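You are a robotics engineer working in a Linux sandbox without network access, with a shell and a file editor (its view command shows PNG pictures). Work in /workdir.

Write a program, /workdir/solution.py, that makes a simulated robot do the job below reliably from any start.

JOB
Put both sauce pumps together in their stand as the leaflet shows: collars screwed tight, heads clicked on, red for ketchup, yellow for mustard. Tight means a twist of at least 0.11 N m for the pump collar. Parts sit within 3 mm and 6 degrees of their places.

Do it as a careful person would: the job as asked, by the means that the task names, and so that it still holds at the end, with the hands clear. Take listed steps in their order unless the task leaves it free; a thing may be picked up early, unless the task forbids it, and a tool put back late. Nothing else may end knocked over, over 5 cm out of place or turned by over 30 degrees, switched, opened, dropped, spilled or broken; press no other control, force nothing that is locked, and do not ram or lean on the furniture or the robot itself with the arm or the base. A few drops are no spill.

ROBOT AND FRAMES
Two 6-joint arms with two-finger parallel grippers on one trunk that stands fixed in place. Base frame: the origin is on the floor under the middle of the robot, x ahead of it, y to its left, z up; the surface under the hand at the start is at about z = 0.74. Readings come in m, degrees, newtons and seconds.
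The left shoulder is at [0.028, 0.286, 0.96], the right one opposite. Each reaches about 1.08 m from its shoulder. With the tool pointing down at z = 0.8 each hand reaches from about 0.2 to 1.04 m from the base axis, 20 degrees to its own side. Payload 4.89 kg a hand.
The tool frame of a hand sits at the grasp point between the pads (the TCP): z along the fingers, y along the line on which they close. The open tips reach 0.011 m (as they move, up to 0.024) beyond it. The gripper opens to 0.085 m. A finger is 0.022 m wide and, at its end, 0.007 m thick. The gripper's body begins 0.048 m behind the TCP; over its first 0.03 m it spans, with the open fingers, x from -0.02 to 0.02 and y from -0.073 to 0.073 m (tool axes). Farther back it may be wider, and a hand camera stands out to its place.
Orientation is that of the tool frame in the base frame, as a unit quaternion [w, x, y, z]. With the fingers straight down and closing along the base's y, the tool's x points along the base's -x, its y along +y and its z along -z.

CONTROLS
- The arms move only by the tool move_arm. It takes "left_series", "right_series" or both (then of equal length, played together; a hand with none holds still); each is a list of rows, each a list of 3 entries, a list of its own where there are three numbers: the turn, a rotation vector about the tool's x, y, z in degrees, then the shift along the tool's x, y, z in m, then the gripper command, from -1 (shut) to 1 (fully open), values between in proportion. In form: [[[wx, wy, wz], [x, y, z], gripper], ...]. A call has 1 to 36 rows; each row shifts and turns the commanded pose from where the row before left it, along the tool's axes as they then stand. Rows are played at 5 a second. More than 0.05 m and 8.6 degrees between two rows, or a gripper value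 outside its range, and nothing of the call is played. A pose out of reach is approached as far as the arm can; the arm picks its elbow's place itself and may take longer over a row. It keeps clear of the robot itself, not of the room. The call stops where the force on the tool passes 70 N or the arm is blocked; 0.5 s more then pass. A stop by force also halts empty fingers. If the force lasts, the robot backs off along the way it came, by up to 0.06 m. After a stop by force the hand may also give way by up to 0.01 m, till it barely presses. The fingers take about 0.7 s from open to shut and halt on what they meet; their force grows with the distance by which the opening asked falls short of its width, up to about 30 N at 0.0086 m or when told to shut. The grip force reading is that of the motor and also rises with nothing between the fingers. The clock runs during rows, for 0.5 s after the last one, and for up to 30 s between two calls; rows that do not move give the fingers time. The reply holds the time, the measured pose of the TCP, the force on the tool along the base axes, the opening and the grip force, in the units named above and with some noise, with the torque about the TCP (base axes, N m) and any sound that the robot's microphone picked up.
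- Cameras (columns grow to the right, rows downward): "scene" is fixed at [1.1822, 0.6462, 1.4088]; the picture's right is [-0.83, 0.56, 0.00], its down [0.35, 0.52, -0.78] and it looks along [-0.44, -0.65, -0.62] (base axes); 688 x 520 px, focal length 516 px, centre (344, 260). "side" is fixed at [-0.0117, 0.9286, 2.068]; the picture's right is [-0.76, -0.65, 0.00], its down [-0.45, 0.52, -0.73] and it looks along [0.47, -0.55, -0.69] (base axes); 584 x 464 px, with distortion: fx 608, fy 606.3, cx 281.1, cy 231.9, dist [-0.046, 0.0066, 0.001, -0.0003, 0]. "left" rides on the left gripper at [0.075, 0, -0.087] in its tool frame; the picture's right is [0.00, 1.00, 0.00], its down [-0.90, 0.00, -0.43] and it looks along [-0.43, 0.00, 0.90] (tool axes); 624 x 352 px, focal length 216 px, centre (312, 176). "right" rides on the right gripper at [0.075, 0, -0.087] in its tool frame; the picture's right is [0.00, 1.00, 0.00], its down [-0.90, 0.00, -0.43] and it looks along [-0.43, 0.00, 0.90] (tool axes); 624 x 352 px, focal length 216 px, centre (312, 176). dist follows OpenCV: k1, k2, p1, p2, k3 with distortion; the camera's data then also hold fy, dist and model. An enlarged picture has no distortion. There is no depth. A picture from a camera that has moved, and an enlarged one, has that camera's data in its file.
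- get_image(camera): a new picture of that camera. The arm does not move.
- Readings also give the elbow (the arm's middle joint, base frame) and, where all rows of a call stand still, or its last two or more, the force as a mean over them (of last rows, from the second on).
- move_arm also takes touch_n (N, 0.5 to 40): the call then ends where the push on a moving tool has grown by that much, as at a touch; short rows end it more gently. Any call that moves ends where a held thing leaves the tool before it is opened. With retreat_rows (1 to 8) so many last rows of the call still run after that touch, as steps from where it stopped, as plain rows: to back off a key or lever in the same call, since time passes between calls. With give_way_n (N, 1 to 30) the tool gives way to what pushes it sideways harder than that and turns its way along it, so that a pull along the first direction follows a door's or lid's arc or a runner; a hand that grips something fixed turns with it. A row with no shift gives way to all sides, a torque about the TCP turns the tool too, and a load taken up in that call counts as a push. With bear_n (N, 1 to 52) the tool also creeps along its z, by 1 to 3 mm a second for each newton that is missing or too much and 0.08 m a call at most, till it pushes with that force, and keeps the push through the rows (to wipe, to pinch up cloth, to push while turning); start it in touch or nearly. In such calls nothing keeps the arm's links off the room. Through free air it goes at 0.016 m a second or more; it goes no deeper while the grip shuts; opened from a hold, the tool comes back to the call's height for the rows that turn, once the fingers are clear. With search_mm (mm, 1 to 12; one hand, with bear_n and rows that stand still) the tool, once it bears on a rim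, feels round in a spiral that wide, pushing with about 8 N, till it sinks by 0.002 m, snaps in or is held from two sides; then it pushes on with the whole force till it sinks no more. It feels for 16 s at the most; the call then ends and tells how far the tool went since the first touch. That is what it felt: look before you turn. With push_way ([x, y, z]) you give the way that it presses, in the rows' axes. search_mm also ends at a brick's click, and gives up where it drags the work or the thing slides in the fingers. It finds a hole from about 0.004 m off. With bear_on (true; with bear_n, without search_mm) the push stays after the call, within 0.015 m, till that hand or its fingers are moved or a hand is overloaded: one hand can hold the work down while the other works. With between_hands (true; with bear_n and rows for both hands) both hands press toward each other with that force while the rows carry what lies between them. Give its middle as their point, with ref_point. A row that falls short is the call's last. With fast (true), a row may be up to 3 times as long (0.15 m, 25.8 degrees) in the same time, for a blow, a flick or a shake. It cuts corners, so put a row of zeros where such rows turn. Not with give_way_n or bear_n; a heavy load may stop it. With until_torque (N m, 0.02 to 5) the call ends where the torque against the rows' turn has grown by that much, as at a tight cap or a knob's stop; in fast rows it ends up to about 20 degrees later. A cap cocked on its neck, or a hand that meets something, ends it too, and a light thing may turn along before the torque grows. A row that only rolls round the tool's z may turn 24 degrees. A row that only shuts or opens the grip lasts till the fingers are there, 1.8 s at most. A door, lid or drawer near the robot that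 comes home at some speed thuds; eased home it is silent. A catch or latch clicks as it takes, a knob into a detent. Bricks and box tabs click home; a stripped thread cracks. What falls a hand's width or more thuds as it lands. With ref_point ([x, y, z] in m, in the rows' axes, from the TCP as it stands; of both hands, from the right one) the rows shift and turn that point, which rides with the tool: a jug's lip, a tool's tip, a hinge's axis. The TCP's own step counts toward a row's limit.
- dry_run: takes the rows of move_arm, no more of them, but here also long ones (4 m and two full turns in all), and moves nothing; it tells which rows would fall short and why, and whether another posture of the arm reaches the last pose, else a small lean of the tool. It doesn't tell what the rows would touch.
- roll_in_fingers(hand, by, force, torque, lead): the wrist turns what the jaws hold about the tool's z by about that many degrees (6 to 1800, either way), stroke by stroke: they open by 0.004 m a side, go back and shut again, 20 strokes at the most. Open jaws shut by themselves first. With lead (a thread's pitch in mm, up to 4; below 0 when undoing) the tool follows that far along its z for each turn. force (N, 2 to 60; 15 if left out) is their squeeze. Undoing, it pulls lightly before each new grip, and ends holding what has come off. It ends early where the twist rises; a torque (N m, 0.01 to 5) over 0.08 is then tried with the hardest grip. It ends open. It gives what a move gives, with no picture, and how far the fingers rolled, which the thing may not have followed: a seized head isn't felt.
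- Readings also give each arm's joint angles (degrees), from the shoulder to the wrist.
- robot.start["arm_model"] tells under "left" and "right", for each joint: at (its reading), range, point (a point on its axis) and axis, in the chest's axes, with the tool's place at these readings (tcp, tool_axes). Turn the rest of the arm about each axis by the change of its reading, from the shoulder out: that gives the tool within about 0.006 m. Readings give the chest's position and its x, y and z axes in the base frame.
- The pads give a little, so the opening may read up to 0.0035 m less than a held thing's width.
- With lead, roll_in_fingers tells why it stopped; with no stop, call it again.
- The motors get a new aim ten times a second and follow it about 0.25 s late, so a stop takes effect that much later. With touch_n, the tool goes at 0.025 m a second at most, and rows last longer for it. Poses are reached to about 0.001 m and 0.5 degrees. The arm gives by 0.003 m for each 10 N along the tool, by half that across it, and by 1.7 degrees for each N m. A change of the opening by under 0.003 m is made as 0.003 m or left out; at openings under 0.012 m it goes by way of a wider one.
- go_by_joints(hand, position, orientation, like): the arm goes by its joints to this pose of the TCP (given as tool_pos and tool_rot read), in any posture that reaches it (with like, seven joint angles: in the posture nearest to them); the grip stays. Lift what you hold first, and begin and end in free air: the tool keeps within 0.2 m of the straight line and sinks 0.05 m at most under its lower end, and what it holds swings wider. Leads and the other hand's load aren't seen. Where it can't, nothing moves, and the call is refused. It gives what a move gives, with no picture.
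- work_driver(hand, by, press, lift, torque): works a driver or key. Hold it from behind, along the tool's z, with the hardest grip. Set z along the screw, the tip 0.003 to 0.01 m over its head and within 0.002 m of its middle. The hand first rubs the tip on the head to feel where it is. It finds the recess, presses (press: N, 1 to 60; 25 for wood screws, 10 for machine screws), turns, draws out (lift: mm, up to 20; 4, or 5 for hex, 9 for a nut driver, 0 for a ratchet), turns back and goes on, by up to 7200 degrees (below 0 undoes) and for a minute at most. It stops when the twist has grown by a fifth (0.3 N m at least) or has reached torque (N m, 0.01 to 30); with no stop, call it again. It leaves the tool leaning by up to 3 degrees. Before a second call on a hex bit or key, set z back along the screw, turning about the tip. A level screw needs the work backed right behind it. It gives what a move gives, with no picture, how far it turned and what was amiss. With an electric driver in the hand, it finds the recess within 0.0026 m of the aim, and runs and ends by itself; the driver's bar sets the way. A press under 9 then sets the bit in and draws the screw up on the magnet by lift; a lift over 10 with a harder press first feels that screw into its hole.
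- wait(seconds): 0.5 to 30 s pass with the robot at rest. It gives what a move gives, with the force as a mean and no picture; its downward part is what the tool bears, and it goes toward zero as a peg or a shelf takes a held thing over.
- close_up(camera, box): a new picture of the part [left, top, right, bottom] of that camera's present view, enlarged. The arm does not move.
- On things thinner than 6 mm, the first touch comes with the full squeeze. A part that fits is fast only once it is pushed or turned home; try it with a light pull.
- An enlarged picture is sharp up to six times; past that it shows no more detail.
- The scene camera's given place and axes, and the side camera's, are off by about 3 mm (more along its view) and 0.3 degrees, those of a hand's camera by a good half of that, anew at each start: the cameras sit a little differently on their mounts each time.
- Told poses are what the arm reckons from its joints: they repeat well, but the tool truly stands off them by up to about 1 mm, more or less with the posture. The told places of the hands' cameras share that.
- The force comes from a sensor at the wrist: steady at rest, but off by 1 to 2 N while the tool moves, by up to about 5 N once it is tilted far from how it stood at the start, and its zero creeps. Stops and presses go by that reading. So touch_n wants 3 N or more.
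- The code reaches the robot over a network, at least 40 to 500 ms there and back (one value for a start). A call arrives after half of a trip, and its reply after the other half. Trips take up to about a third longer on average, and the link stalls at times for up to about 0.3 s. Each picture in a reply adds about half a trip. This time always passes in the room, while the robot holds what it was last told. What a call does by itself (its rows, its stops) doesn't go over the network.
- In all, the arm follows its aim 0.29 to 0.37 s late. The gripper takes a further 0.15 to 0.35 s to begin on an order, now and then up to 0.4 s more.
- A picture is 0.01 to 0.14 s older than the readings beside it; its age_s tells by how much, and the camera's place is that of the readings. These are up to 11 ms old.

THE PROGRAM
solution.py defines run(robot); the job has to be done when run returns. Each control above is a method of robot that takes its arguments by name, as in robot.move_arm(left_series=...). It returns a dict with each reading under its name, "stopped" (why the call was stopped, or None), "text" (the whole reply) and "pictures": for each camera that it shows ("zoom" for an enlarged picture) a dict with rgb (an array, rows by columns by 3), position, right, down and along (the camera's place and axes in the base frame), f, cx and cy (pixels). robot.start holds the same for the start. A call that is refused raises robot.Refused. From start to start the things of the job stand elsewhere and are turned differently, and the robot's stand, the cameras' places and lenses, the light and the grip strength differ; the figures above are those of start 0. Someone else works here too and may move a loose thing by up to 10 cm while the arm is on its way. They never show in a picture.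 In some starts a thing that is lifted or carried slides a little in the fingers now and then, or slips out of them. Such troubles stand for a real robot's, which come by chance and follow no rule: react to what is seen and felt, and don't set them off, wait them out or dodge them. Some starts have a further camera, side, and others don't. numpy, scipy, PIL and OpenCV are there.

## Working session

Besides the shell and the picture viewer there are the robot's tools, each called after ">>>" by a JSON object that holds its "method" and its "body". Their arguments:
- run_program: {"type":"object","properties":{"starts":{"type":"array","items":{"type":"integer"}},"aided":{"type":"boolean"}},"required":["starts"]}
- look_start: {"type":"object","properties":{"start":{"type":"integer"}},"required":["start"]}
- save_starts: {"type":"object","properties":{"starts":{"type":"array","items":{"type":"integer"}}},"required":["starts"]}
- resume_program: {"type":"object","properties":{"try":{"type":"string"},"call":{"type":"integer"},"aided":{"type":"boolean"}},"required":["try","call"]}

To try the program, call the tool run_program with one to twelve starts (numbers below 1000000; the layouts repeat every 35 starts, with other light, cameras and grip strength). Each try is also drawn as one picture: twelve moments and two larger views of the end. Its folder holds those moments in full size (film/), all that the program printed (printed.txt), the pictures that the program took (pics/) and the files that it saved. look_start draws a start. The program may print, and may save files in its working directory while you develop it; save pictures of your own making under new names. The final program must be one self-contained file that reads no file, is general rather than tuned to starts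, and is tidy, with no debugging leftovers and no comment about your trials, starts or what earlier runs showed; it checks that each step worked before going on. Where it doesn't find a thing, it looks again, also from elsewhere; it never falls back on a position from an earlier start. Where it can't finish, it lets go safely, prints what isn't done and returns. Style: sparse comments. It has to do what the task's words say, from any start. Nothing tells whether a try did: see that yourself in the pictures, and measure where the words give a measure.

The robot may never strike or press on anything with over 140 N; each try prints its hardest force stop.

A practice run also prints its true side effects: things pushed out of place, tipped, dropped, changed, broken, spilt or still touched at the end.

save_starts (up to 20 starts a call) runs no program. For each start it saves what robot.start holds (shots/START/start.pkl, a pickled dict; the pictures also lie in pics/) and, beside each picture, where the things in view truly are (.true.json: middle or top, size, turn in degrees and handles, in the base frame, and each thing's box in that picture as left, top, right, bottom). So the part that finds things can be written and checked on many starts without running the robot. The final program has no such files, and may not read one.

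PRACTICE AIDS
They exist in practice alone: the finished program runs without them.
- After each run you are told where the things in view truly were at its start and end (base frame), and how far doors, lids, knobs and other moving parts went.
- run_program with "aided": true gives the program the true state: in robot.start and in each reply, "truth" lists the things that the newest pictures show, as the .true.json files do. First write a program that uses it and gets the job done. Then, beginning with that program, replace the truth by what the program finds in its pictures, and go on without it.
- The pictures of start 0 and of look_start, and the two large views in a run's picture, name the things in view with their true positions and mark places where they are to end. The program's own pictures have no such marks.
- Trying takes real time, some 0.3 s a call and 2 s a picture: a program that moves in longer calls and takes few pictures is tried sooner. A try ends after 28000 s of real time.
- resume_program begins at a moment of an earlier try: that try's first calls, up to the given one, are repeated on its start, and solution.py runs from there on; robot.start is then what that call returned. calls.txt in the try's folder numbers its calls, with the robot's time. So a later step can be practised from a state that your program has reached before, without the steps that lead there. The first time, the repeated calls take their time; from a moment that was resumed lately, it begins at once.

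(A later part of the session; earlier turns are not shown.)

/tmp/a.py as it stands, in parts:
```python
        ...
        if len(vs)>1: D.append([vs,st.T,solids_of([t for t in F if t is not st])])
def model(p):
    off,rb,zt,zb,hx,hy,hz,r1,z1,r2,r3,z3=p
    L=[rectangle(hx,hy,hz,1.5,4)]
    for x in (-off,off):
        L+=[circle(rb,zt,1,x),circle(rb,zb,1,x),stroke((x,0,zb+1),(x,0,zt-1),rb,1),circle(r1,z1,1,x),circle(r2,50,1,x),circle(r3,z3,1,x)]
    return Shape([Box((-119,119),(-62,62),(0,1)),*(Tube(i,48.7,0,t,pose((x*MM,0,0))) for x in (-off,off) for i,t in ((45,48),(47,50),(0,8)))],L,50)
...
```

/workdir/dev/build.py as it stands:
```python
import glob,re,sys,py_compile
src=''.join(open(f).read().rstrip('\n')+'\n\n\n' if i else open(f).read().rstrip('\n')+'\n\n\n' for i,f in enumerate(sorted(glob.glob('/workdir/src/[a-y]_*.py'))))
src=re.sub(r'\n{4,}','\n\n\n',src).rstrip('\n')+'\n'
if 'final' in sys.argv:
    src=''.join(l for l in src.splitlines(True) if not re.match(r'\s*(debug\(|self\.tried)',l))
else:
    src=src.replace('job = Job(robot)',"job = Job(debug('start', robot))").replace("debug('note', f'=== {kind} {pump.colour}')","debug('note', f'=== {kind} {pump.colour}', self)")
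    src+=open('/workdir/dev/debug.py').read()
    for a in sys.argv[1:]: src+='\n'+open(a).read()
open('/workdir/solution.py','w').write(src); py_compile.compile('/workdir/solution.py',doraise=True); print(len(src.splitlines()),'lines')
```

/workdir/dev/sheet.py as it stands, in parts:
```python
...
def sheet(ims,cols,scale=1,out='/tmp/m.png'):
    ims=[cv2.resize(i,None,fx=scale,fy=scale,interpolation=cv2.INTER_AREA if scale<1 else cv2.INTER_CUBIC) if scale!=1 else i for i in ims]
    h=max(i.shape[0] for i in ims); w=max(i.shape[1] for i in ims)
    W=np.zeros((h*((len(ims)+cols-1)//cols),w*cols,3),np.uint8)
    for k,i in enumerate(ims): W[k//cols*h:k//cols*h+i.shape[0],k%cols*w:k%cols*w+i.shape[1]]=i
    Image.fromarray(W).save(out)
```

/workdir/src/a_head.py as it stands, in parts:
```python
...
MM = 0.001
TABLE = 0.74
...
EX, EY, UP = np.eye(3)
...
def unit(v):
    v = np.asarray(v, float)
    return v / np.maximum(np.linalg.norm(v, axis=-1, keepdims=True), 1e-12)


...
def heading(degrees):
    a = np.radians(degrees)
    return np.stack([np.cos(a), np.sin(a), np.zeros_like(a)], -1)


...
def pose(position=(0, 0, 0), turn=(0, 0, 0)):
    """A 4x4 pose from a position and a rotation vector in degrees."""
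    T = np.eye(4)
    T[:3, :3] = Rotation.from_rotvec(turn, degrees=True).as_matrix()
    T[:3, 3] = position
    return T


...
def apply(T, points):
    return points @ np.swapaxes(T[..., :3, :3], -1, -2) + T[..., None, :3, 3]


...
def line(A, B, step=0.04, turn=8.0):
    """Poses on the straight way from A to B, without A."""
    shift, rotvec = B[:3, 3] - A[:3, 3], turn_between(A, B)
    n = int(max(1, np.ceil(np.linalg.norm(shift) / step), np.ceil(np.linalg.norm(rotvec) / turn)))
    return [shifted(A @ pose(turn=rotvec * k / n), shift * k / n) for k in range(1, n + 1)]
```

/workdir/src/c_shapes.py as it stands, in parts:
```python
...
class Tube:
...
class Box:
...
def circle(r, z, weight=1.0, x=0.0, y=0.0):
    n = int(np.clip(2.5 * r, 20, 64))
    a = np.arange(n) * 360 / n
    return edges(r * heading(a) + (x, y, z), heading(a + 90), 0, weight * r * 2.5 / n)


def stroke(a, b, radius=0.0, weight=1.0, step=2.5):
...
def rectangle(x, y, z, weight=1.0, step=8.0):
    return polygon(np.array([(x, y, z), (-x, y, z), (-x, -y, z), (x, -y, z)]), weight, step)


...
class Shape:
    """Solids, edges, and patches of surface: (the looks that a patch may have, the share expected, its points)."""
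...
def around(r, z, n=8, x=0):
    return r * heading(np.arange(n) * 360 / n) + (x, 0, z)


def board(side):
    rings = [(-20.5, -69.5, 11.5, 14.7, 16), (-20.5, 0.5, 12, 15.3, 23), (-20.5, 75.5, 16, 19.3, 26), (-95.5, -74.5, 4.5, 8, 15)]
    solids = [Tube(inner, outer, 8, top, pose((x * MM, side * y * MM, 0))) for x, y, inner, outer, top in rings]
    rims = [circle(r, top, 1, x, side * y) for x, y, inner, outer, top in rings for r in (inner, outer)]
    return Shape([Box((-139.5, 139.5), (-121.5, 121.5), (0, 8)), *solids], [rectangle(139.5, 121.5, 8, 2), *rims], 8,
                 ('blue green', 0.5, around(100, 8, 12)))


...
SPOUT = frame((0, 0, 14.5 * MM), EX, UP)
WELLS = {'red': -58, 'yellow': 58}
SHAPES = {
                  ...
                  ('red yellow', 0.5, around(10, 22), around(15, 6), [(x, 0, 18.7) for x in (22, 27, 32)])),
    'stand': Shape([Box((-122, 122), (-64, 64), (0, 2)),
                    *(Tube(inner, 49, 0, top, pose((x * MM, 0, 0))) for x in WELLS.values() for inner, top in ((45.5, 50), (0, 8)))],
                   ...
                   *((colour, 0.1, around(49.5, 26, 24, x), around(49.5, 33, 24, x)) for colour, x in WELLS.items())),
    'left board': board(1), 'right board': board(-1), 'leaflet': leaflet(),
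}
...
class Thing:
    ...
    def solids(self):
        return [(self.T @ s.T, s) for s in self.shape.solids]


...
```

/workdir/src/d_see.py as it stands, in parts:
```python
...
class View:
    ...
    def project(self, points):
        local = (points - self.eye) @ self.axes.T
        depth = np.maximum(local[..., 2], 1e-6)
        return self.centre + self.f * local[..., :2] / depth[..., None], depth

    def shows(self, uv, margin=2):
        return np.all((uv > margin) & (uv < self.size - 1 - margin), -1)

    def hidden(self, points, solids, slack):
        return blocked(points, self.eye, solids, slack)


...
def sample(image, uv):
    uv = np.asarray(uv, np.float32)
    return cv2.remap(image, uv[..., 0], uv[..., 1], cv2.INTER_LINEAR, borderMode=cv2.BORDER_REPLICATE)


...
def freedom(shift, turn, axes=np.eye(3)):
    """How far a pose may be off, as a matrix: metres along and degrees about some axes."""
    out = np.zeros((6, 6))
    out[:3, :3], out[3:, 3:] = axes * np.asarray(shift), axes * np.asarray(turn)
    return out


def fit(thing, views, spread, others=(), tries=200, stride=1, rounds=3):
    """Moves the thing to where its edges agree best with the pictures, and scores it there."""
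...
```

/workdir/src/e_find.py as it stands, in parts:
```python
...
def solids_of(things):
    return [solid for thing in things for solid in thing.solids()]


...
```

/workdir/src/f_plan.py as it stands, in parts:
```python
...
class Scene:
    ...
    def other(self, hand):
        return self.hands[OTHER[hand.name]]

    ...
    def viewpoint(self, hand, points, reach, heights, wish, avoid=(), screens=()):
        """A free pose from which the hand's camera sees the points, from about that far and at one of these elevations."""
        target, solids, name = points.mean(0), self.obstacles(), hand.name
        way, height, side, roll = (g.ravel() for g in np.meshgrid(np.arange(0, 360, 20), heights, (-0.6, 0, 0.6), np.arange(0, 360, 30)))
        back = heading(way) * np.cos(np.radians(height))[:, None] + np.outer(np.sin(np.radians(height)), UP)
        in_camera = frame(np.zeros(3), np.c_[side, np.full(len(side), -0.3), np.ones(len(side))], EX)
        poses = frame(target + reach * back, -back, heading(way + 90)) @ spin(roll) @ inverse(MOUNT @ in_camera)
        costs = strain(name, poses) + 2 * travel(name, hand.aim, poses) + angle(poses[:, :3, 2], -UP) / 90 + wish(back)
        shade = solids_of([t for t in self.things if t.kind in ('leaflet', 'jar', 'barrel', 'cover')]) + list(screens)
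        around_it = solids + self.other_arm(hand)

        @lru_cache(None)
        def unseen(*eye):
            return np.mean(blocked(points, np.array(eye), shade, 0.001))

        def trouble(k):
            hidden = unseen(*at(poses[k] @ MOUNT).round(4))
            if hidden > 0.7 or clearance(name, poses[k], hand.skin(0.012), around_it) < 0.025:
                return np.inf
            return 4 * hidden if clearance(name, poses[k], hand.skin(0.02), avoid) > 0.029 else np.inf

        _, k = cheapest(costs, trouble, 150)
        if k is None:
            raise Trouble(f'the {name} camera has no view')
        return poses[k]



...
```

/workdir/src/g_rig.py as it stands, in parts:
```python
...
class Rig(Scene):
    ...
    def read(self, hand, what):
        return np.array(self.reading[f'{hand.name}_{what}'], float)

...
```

```bash
cd /workdir; export OMP_NUM_THREADS=1 OPENBLAS_NUM_THREADS=1; python3 - <<'E'
s=open('/tmp/a.py').read()
s=s[:s.index('def model')]+'''
D=D[:n0]
def model(off):
    L=[]
    for x in (-off,off):
        L+=[circle(49.1,44.5,1,x),circle(49.1,14,1,x),stroke((x,0,15),(x,0,43),49.1,1),circle(45,47.8,1,x),circle(47,50,1,x),circle(48.5,50,1,x)]
    return Shape([Box((-119,119),(-62,62),(0,1)),*(Tube(i,48.7,0,t,pose((x*MM,0,0))) for x in (-off,off) for i,t in ((45,47.8),(47,50),(0,8)))],L,50)
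for off in (58,58.5,59,59.5,60.5,61,60):
    sh=model(off); F=[fit(Thing('stand',d[1],shape=sh),d[0],freedom((0.002,0.002,0.002),(0,0,0.5)),d[2],2000) for d in D]
    print(off,np.mean([t.score for t in F]).round(3),np.array([t.T[2,3]-TABLE for t in F])*1000)
def emap(curve,us,zs):
    M=np.zeros((len(zs),len(us)))
    for (vs,_,o),t in zip(D,F):
        v=vs[0]; T=t.T; P0,tg=curve(us.mean(),zs.mean()); P0=apply(T,P0*MM); tg=tg@T[:3,:3].T
        vis=v.shows(v.project(P0)[0],12)&~v.hidden(P0,o+t.solids()[1:]*(zs.mean()<10),-0.002)&~v.hidden(P0,v.hand,-0.003)
        if 10<zs.mean()<46: vis&=~v.hidden(P0,t.solids(),0.002)
        if vis.sum()<3: continue
        for i,z in enumerate(zs):
            for j,u in enumerate(us):
                P=apply(T,curve(u,z)[0]*MM)[vis]; uv=v.project(P)[0]; d=unit(v.project(P+tg[vis]*1e-4)[0]-uv); e=sample(v.tensor,uv[None])[0]
                en=e[:,0]*d[:,1]**2-2*e[:,1]*d[:,0]*d[:,1]+e[:,2]*d[:,0]**2
                M[i,j]+=np.sum(en/(en+(3*v.noise)**2))
    M=(M-M.min())/np.ptp(M); im=cv2.resize(cv2.applyColorMap(np.uint8(255*M[::-1]),cv2.COLORMAP_JET),None,fx=8,fy=8,interpolation=cv2.INTER_CUBIC)
    for r in us[::5]: x=int((r-us[0])*40+4); cv2.putText(im,f'{r:.0f}',(x-8,14),0,0.4,(255,255,255),1); cv2.line(im,(x,20),(x,800),(0,0,0),1)
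    for z in zs[::5]: y=int((zs[-1]-z)*40+4); cv2.putText(im,f'{z:.0f}',(0,y),0,0.4,(255,255,255),1); cv2.line(im,(20,y),(700,y),(0,0,0),1)
    return im[...,::-1]
a=np.arange(0,360,4.); w=np.linspace(-1,1,40)
ring=lambda r,z:(np.vstack([r*heading(a)+(x,0,z) for x in (-60,60)]),np.vstack([heading(a+90)]*2))
longs=lambda u,z:(np.vstack([np.c_[115*w,0*w+s*u,0*w+z] for s in (1,-1)]),np.tile(EX,(80,1)))
short=lambda u,z:(np.vstack([np.c_[0*w+s*u,58*w,0*w+z] for s in (1,-1)]),np.tile(EY,(80,1)))
R=lambda a:np.arange(a,a+10,0.2)
sheet([emap(ring,R(43),R(42)),emap(ring,R(43),R(9)),emap(longs,R(58),R(-2)),emap(short,R(116),R(-2))],2)
'''
open('/tmp/b.py','w').write(s)
E
time python3 /tmp/b.py
```

```text
58 0.534 [ 2.26  1.46  1.97  1.65  1.77  0.96  4.    1.09  0.78  1.43  3.98  1.66  2.69 -0.74]
58.5 0.551 [ 1.69  1.88  1.78  1.58  1.83  0.85  3.17  1.24  0.85  1.51  3.01  1.71  3.28 -0.79]
59 0.585 [ 2.36  2.09  3.11  1.73  1.8   0.82  2.28  1.28  0.97 -0.06  1.95  1.76  2.32 -0.78]
59.5 0.617 [ 1.47  1.5   1.56  1.51  1.75  0.74  1.36  1.06  1.02  1.62  0.9   1.62  1.45 -0.88]
60.5 0.552 [-0.37  1.6  -1.98  1.55  1.64  0.56 -0.55  0.84  1.08  1.15 -1.18  1.27 -0.46 -1.  ]
61 0.529 [-1.5   1.38 -2.74  1.51  1.57  0.49 -1.55  0.88  1.14  1.02 -0.83  1.35 -1.53 -1.01]
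60 0.582 [ 0.57  0.25 -0.12  1.57  1.7   0.65  0.42 -0.29  1.05  1.31 -0.16  1.33  0.54 -1.14]Traceback (most recent call last):
  File "/tmp/b.py", line 47, in <module>
    sheet([emap(ring,R(43),R(42)),emap(ring,R(43),R(9)),emap(longs,R(58),R(-2)),emap(short,R(116),R(-2))],2)
           ~~~~^^^^^^^^^^^^^^^^^^
  File "/tmp/b.py", line 30, in emap
    vis=v.shows(v.project(P0)[0],12)&~v.hidden(P0,o+t.solids()[1:]*(zs.mean()<10),-0.002)&~v.hidden(P0,v.hand,-0.003)
                                                    ~~~~~~~~~~~~~~^^~~~~~~~~~~~~~
TypeError: can't multiply sequence by non-int of type 'numpy.bool'

real	0m9.144s
user	0m8.821s
sys	0m0.312s
```

View /tmp/m.png

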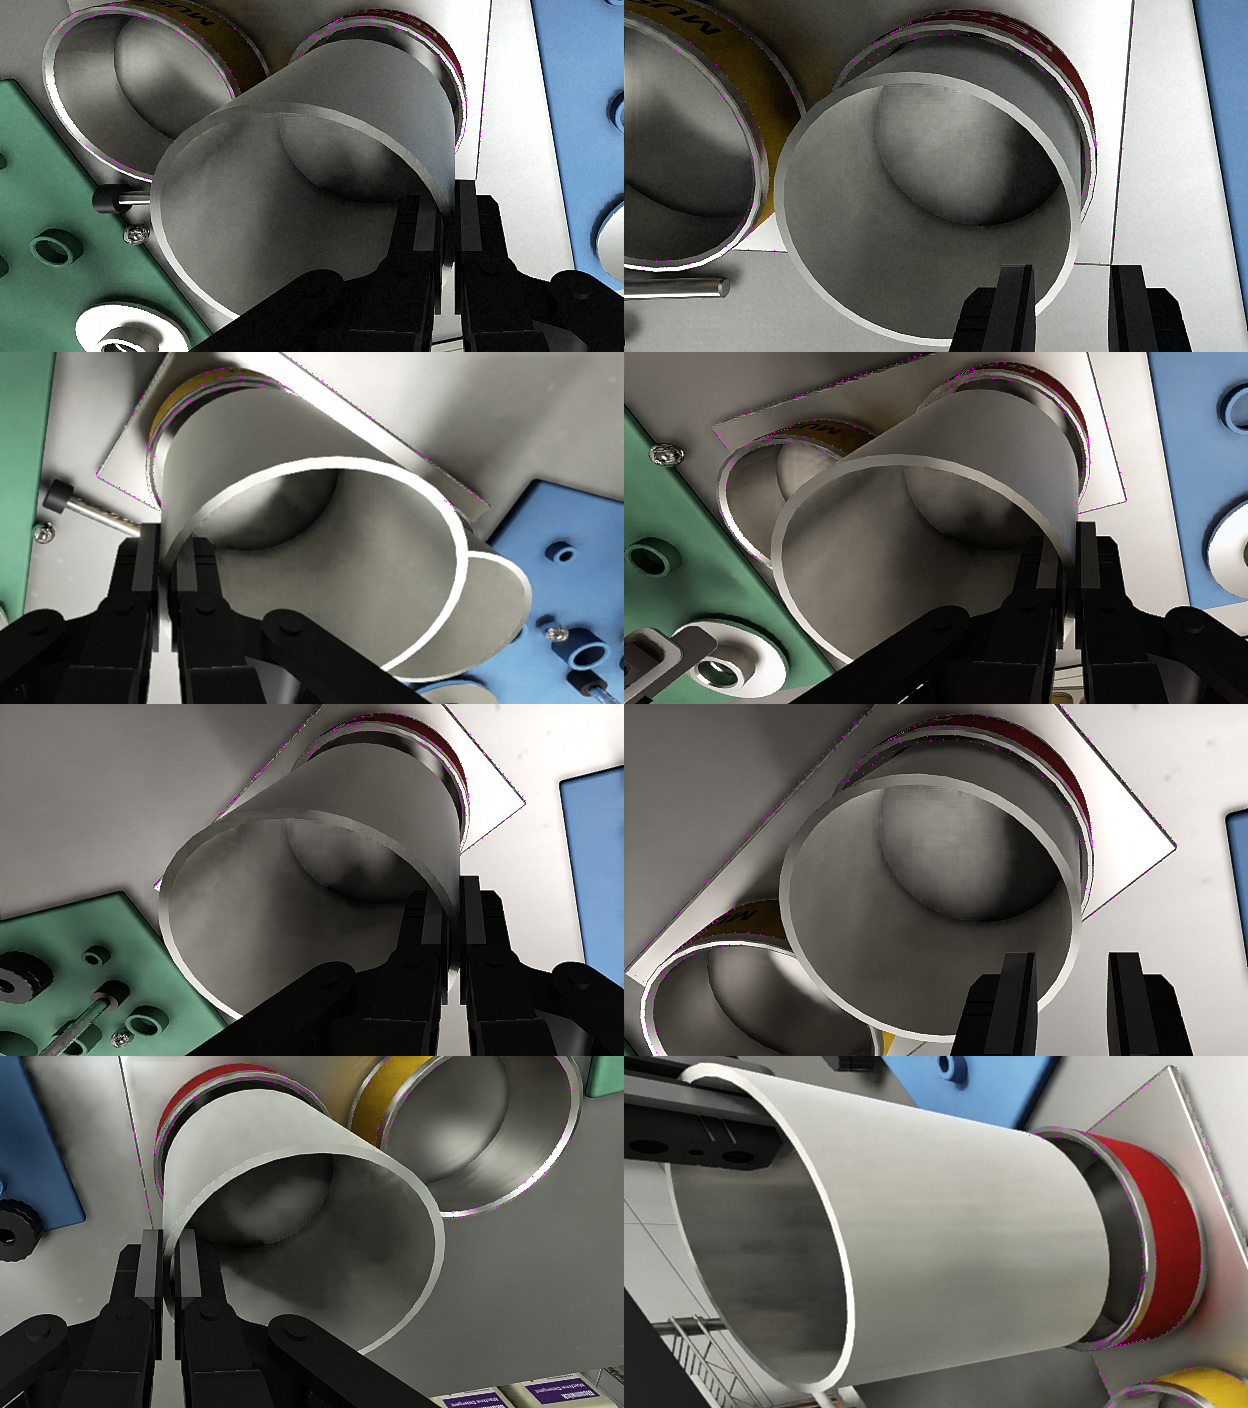

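```bash
cd /workdir; export OMP_NUM_THREADS=1 OPENBLAS_NUM_THREADS=1; sed -i 's/\*(zs.mean()<10)/*int(zs.mean()<10)/; s/circle(49.1,44.5,1,x),circle(49.1,14,1,x),stroke((x,0,15),(x,0,43),49.1,1),circle(45,47.8,1,x),circle(47,50,1,x),circle(48.5,50,1,x)/circle(49.5,44.5,1,x),circle(49.5,14,1,x),stroke((x,0,15),(x,0,43),49.5,1),circle(45.4,47.8,1,x),circle(47.4,50,1,x),circle(48.9,50,1,x)/; s/((45,47.8),(47,50),(0,8))/((45.4,47.8),(47.4,50),(0,8))/; s/Tube(i,48.7/Tube(i,49.2/; s/for off in (58,58.5,59,59.5,60.5,61,60)/for off in (59.5,60.5,60)/' /tmp/b.py; python3 /tmp/b.py
```

```text
59.5 0.589 [ 0.82  1.22  1.54  0.79  1.   -0.1   0.77  0.67  0.51 -0.62  0.42  0.96  0.78 -1.52]
60.5 0.582 [-0.97 -0.48 -1.62  0.6   0.96 -0.18 -1.07 -0.12  0.62  0.44 -1.7   0.44 -0.97 -1.77]
60 0.618 [-0.06  0.35  0.01  0.47  0.97 -0.09 -0.15  0.36  0.59  0.7  -0.63  0.52 -0.1  -1.63]
```

View /tmp/m.png

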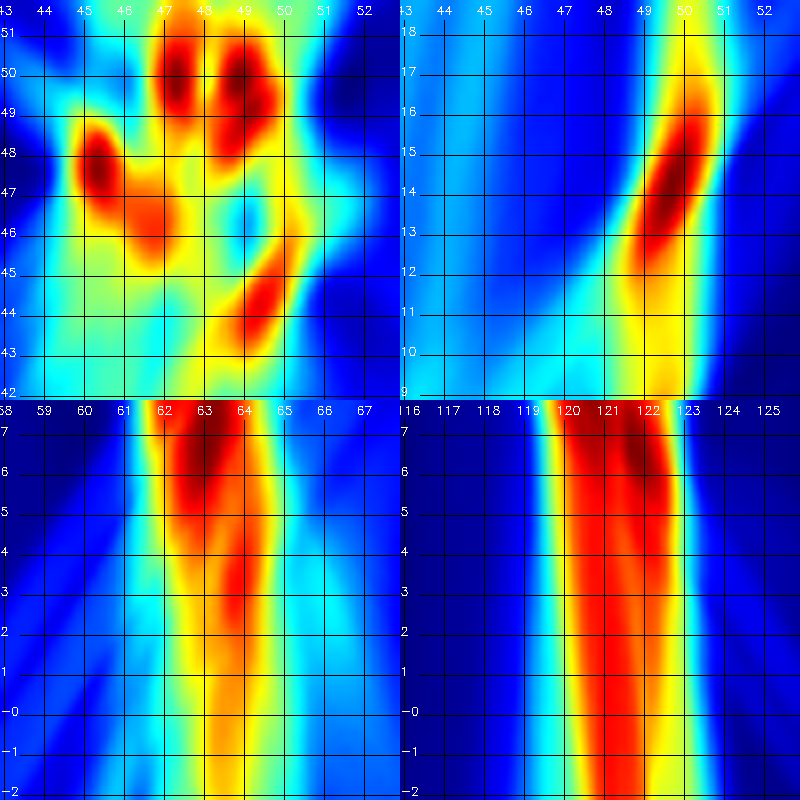

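```bash
cd /workdir; export OMP_NUM_THREADS=1 OPENBLAS_NUM_THREADS=1; python3 - <<'E'
p='src/c_shapes.py'; s=open(p).read()
s=s.replace("WELLS = {'red': -58, 'yellow': 58}","WELLS = {'red': -60, 'yellow': 60}")
a=s.index("    'stand': Shape(["); b=s.index("    'left board': board(1)")
s=s[:a]+'''    'stand': Shape([Box((-122, 122), (-64, 64), (0, 8)),
                    *(Tube(inner, 49.4, 8, top, pose((x * MM, 0, 0))) for x in WELLS.values() for inner, top in ((45.3, 47.7), (47.3, 50)))],
                   [rectangle(121.4, 63.3, 7.7, 1.5), *(stroke((x, 0, 15), (x, 0, 43), 49.5) for x in WELLS.values()),
                    *(circle(r, z, 1, x) for x in WELLS.values() for r, z in ((45.3, 47.7), (47.3, 50), (48.9, 50), (49.5, 44.3), (49.5, 14.1)))], 50,
                   *((colour, 0.1, around(49.9, 26, 24, x), around(49.9, 33, 24, x)) for colour, x in WELLS.items())),
'''+s[b:]
open(p,'w').write(s)
p='src/f_plan.py'; s=open(p).read()
s=s.replace("""        shade = solids_of([t for t in self.things if t.kind in ('leaflet', 'jar', 'barrel', 'cover')]) + list(screens)
""","""        tall = [t for t in self.things if t.kind in ('leaflet', 'jar', 'barrel', 'cover') and t is not self.other(hand).held]
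        shade = solids_of(tall) + list(screens)
""")
open(p,'w').write(s)
E
python3 dev/t7.py 2>&1 | cut -c1-420
```

```text
START 0 16s left b: 0.45; right : 0.53; stand: 0.42 y-0 (0.06); leafle: 0.49 [1018.62 -109.19] 2 (0.02); jar: 0.62 0.48; cover: 0.58 0.58 (0.15); head: 0.66y 0.49 (0.05); barrel: 0.41 0.40 (0.25); collar: 0.51 0.41 (0.09); plunge: 0.53 0.41 (0.23); spring: 0.38 0.28 (0.13); ball: 0.60 0.48 (0.06)
START 2 16s left b: 0.38; right : 0.49; stand: 0.39 y-0 (0.05); leafle: 0.45 [958.98 -87.13] -2 (0.02); jar: 0.63 0.48; cover: 0.52 0.48 (0.12); head: 0.64y 0.43 (0.07); barrel: 0.48 0.38 (0.20); collar: 0.46 0.43 (0.15); plunge: 0.42 0.34 (0.29); spring: 0.30 0.26 (0.09); ball: 0.45 0.38 (0.04)
START 3 17s left b: 0.44; right : 0.54; stand: 0.38 y-1 (0.05); leafle: 0.48 [1028.04   25.53] -1 (0.02); jar: 0.67 0.60; cover: 0.62 0.56 (0.13); head: 0.62y 0.48 (0.06); barrel: 0.58 0.43; collar: 0.56 0.50 (0.15); plunge: 0.50 0.45 (0.34); spring: 0.49 0.34 (0.10); ball: 0.71 0.55 (0.05)
START 4 16s left b: 0.48; right : 0.52; stand: 0.44 y0 (0.06); leafle: 0.48 [1012.07   25.53] -2 (0.02); jar: 0.65 0.61 (0.13); cover: 0.58 0.57 (0.15); head: 0.71y 0.53 (0.05); barrel: 0.42 0.34 (0.23); collar: 0.48 0.44 (0.18); plunge: 0.48 0.43 (0.18); spring: 0.37 0.33 (0.05); ball: 0.53 0.47 (0.05)
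START 5 17s left b: 0.46; right : 0.48; stand: 0.38 y0 (0.06); leafle: 0.48 [ 975.47 -104.66] -1 (0.02); jar: 0.56 0.54; cover: 0.59 0.53 (0.17); head: 0.51 0.39y (0.07); barrel: 0.41 0.37 (0.24); collar: 0.52 0.50 (0.16); plunge: 0.44 0.41 (0.28); spring: 0.32 0.31 (0.11); ball: 0.73 0.39 (0.05)
START 7 17s left b: 0.46; right : 0.53; stand: 0.42 y-0 (0.05); leafle: 0.45 [961.17 -16.35] -1 (0.02); jar: 0.69 0.62; cover: 0.62 0.56 (0.15); head: 0.66y 0.46[e=[ 1.61  0.79 -0.99] tilt 22/29] (0.08); barrel: 0.54 0.43 (0.24); collar: 0.48 0.45 (0.09); plunge: 0.48 0.37 (0.25); spring: 0.35 0.33 (0.11); ball: 0.65 0.53 (0.04)
START 8 18s left b: 0.51; right : 0.51; stand: 0.33 y-1 (0.05); leafle: 0.46 [966.96  48.34] 3 (0.01); jar: 0.56 0.52 (0.14); cover: 0.57 0.55 (0.12); head: 0.60y 0.54; barrel: 0.45 0.41 (0.20); collar: 0.45 0.43 (0.12); plunge: 0.44 0.40 (0.30); spring: 0.42 0.34 (0.08); ball: 0.51 0.47 (0.04)
START 9 16s left b: 0.48; right : 0.53; stand: 0.37 y0 (0.05); leafle: 0.48 [965.79  -9.02] 3 (0.02); jar: 0.66 0.57; cover: 0.62 0.52 (0.11); head: 0.58y 0.50 (0.05); barrel: 0.45 0.39 (0.22); collar: 0.54 0.46 (0.14); plunge: 0.52 0.40 (0.26); spring: 0.34 0.31 (0.09); ball: 0.53 0.48 (0.05)
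START 12 17s left b: 0.48; right : 0.46; stand: 0.35 y-0 (0.05); leafle: 0.46 [1027.38   99.63] -2 (0.02); jar: 0.64 0.57 (0.12); cover: 0.60 0.44 (0.14); head: 0.52y 0.48 (0.06); barrel: 0.43 0.42 (0.21); collar: 0.50 0.47 (0.14); plunge: 0.42 0.41 (0.29); spring: 0.45 0.29 (0.13); ball: 0.69 0.48 (0.03)
START 15 18s left b: 0.45; right : 0.47; stand: 0.37 y0 (0.05); leafle: 0.43 [967.36 105.7 ] 3 (0.02); jar: 0.62 0.54 (0.11); cover: 0.58 0.52 (0.11); head: 0.62y 0.53 (0.06); barrel: 0.52 0.38 (0.22); collar: 0.47 0.40 (0.14); plunge: 0.49 0.48; spring: 0.38 0.30 (0.10); ball: 0.52 0.48 (0.04)
START 19 16s left b: 0.52; right : 0.52; stand: 0.37 y-1 (0.05); leafle: 0.45 [976.98 -62.46] 0 (0.02); jar: 0.64 0.58; cover: 0.61 0.56 (0.15); head: 0.61y 0.55 (0.05); barrel: 0.53 0.45[e=[ 3.28 -0.08 -2.69] tilt 86/87]; collar: 0.53 0.50 (0.18); plunge: 0.45 0.44 (0.21); spring: 0.36 0.29 (0.07); ball: 0.52 0.43 (0.05)
START 25 16s left b: 0.43; right : 0.53; stand: 0.41 y-0 (0.05); leafle: 0.41 [960.51 -25.73] 1 (0.02); jar: 0.67 0.55 (0.13); cover: 0.54 0.51 (0.14); head: 0.63y 0.42[e=[-0.38 -0.06 -0.77] tilt 18/13] (0.07); barrel: 0.41 0.40; collar: 0.50 0.48 (0.15); plunge: 0.46 0.42; spring: 0.54 0.29 (0.07); ball: 0.47 0.39 (0.05)
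START 28 16s left b: 0.42; right : 0.50; stand: 0.38 y0 (0.05); leafle: 0.47 [980.72 161.19] 1 (0.05); jar: 0.68 0.51; cover: 0.51 0.47 (0.12); head: 0.68y 0.50 (0.05); barrel: 0.43 0.39 (0.22); collar: 0.50 0.43 (0.15); plunge: 0.50 0.42 (0.20); spring: 0.35 0.34 (0.10); ball: 0.72 0.40 (0.04)
START 30 15s left b: 0.45; right : 0.45; stand: 0.39 y-1 (0.05); leafle: 0.43 [570.67  41.86] 180 (0.02); jar: 0.64 0.57; cover: 0.59 0.46 (0.12); head: 0.56y 0.46 (0.05); barrel: 0.46 0.41 (0.25); collar: 0.51 0.49 (0.12); plunge: 0.56 0.34; spring: 0.35 0.22 (0.07); ball: 0.53 0.31 (0.05)
START 34 15s left b: 0.46; right : 0.51; stand: 0.42 y-0 (0.07); leafle: 0.45 [ 967.06 -107.35] 2 (0.02); jar: 0.62 0.51 (0.19); cover: 0.53 0.42 (0.13); head: 0.68y 0.43 (0.09); barrel: 0.43 0.32 (0.28); collar: 0.55 0.47 (0.08); plunge: 0.39 0.39 (0.19); spring: 0.36 0.31 (0.12); ball: 0.51 0.50 (0.04)
```

```bash
cd /workdir; python3 dev/build.py
```

```text
1768 lines
```

>>> {"method": "run_program", "body": {"starts": [0,3,9], "aided": true}}

```text
start 0: the program ran to its end; ended at 622 s after 330 calls; force stops 0; side effects: mustard spring is still touched; picture: runs/017_start0/film.png
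truly, at the start (base frame, m): sauce pump stand middle [0.755, -0.042, 0.765], turned -107.0 degrees; sauce jar middle [0.965, 0.309, 0.79], turned 76.0 degrees; steel jar cover middle [0.93, 0.175, 0.759], turned -90.0 degrees; pump barrel middle [0.803, 0.284, 0.801], turned 2.0 degrees; valve ball middle [0.814, 0.201, 0.756], turned -21.0 degrees; pump spring middle [0.846, 0.344, 0.773], turned -174.0 degrees; pump plunger middle [0.858, 0.27, 0.787], turned -95.0 degrees; sauce jar middle [0.977, -0.455, 0.79], turned -55.0 degrees; steel jar cover middle [0.928, -0.266, 0.759], turned -15.0 degrees; pump barrel middle [0.843, -0.443, 0.801], turned 75.0 degrees; valve ball middle [0.831, -0.205, 0.748], turned -21.0 degrees; pump spring middle [0.666, -0.456, 0.75], turned 79.0 degrees; pump plunger middle [0.807, -0.168, 0.748], turned 1.0 degrees; pump collar middle [0.696, 0.241, 0.754], turned 86.0 degrees; red pump head middle [0.732, 0.329, 0.759], turned -91.0 degrees; pump collar middle [0.72, -0.319, 0.756], turned 151.0 degrees
truly, at the end (base frame, m): sauce pump stand middle [0.755, -0.042, 0.765], turned -107.0 degrees; sauce jar middle [0.773, 0.015, 0.79], turned 3.0 degrees; steel jar cover middle [0.773, 0.014, 0.838], turned -75.0 degrees; pump barrel middle [0.772, 0.014, 0.817], turned -165.0 degrees; valve ball middle [0.772, 0.015, 0.777], turned 37.0 degrees; pump spring middle [0.772, 0.014, 0.812], turned -157.0 degrees; pump plunger middle [0.858, 0.27, 0.787], turned -95.0 degrees; sauce jar middle [0.737, -0.099, 0.79], turned 80.0 degrees; steel jar cover middle [0.737, -0.099, 0.838], turned -45.0 degrees; pump barrel middle [0.737, -0.099, 0.817], turned 45.0 degrees; valve ball middle [0.738, -0.099, 0.777], turned -128.0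 degrees; pump spring middle [0.738, -0.1, 0.908], turned -15.0 degrees; pump plunger middle [0.807, -0.168, 0.748], turned 1.0 degrees; pump collar middle [0.696, 0.241, 0.754], turned 86.0 degrees; red pump head middle [0.732, 0.329, 0.759], turned -91.0 degrees; pump collar middle [0.72, -0.319, 0.756], turned 151.0 degrees
the barrel is not where it was; trying again
the barrel is not where it was; trying again
the barrel is not where it was; trying again
the barrel is not where it was; trying again
the barrel is not where it was; trying again
the barrel is not where it was; trying again
Not done: too many mishaps

start 3: the program ran to its end; ended at 279 s after 124 calls; force stops 0; side effects: none; picture: runs/017_start3/film.png
truly, at the start (base frame, m): sauce pump stand middle [0.811, 0.009, 0.765], turned -88.0 degrees; sauce jar middle [0.959, 0.417, 0.789], turned 152.0 degrees; steel jar cover middle [0.93, 0.225, 0.759], turned -90.0 degrees; pump barrel middle [0.825, 0.36, 0.801], turned -90.0 degrees; valve ball middle [0.853, 0.237, 0.756], turned -38.0 degrees; pump spring middle [0.715, 0.138, 0.75], turned 0.0 degrees; pump plunger middle [0.859, 0.304, 0.787], turned 40.0 degrees; sauce jar middle [0.998, -0.391, 0.789], turned 127.0 degrees; steel jar cover middle [0.93, -0.225, 0.759], turned -90.0 degrees; pump barrel middle [0.647, -0.234, 0.758], turned 111.0 degrees; valve ball middle [0.76, -0.154, 0.748], turned 2.0 degrees; pump spring middle [0.884, -0.394, 0.773], turned 22.0 degrees; pump plunger middle [0.646, -0.272, 0.748], turned -82.0 degrees; pump collar middle [0.738, 0.269, 0.756], turned 26.0 degrees; red pump head middle [0.74, 0.425, 0.754], turned -153.0 degrees; pump collar middle [0.75, -0.28, 0.756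], turned -90.0 degrees
truly, at the end (base frame, m): sauce pump stand middle [0.811, 0.009, 0.765], turned -88.0 degrees; sauce jar middle [0.81, 0.07, 0.79], turned 48.0 degrees; steel jar cover middle [0.809, 0.07, 0.838], turned -60.0 degrees; pump barrel middle [0.809, 0.071, 0.817], turned -106.0 degrees; valve ball middle [0.853, 0.237, 0.756], turned -38.0 degrees; pump spring middle [0.715, 0.138, 0.75], turned 0.0 degrees; pump plunger middle [0.859, 0.304, 0.787], turned 40.0 degrees; sauce jar middle [0.813, -0.052, 0.79], turned -112.0 degrees; steel jar cover middle [0.813, -0.052, 0.838], turned 59.0 degrees; pump barrel middle [0.813, -0.052, 0.817], turned 23.0 degrees; valve ball middle [0.76, -0.154, 0.748], turned 2.0 degrees; pump spring middle [0.884, -0.394, 0.773], turned 22.0 degrees; pump plunger middle [0.646, -0.272, 0.748], turned -82.0 degrees; pump collar middle [0.738, 0.269, 0.756], turned 26.0 degrees; red pump head middle [0.74, 0.425, 0.754], turned -153.0 degrees; pump collar middle [0.75, -0.28, 0.756], turned -90.0 degrees
the barrel does not sit right; trying again
the left camera has no view; trying again
the left camera has no view; trying again
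the left camera has no view; trying again
the left camera has no view; trying again
the left camera has no view; trying again
Not done: too many mishaps

start 9: the program ran to its end; ended at 903 s after 436 calls; force stops 0; side effects: none; picture: runs/017_start9/film.png
truly, at the start (base frame, m): sauce pump stand middle [0.66, 0.003, 0.765], turned -64.0 degrees; sauce jar middle [0.888, 0.353, 0.79], turned 12.0 degrees; steel jar cover middle [0.88, 0.225, 0.759], turned -90.0 degrees; pump barrel middle [0.776, 0.404, 0.801], turned 21.0 degrees; valve ball middle [0.724, 0.275, 0.756], turned -140.0 degrees; pump spring middle [0.671, 0.22, 0.773], turned 139.0 degrees; pump plunger middle [0.74, 0.219, 0.787], turned -160.0 degrees; sauce jar middle [0.946, -0.385, 0.789], turned 31.0 degrees; steel jar cover middle [0.88, -0.225, 0.759], turned -90.0 degrees; pump barrel middle [0.663, -0.369, 0.801], turned 61.0 degrees; valve ball middle [0.784, -0.244, 0.756], turned -79.0 degrees; pump spring middle [0.905, -0.15, 0.765], turned -149.0 degrees; pump plunger middle [0.737, -0.221, 0.787], turned -88.0 degrees; pump collar middle [0.649, 0.283, 0.755], turned -104.0 degrees; red pump head middle [0.659, 0.392, 0.759], turned -119.0 degrees; pump collar middle [0.7, -0.28, 0.756], turned -90.0 degrees
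truly, at the end (base frame, m): sauce pump stand middle [0.66, 0.003, 0.765], turned -64.0 degrees; sauce jar middle [0.634, 0.057, 0.79], turned -97.0 degrees; steel jar cover middle [0.633, 0.056, 0.838], turned -89.0 degrees; pump barrel middle [0.633, 0.056, 0.817], turned -105.0 degrees; valve ball middle [0.633, 0.056, 0.777], turned -136.0 degrees; pump spring middle [0.633, 0.056, 0.812], turned 123.0 degrees; pump plunger middle [0.632, 0.055, 0.876], turned -101.0 degrees; sauce jar middle [0.686, -0.05, 0.79], turned -168.0 degrees; steel jar cover middle [0.685, -0.05, 0.838], turned -134.0 degrees; pump barrel middle [0.686, -0.05, 0.817], turned 60.0 degrees; valve ball middle [0.686, -0.049, 0.777], turned 0.0 degrees; pump spring middle [0.686, -0.05, 0.812], turned 173.0 degrees; pump plunger middle [0.685, -0.05, 0.876], turned -87.0 degrees; pump collar middle [0.633, 0.056, 0.867], turned -117.0 degrees; red pump head middle [0.618, 0.048, 0.916], turned -65.0 degrees; pump collar middle [0.686, -0.05, 0.867], turned -47.0 degrees
the jar could not be taken; trying again
the jar is not where it was; trying again
the collar caught on its way down; trying again
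```

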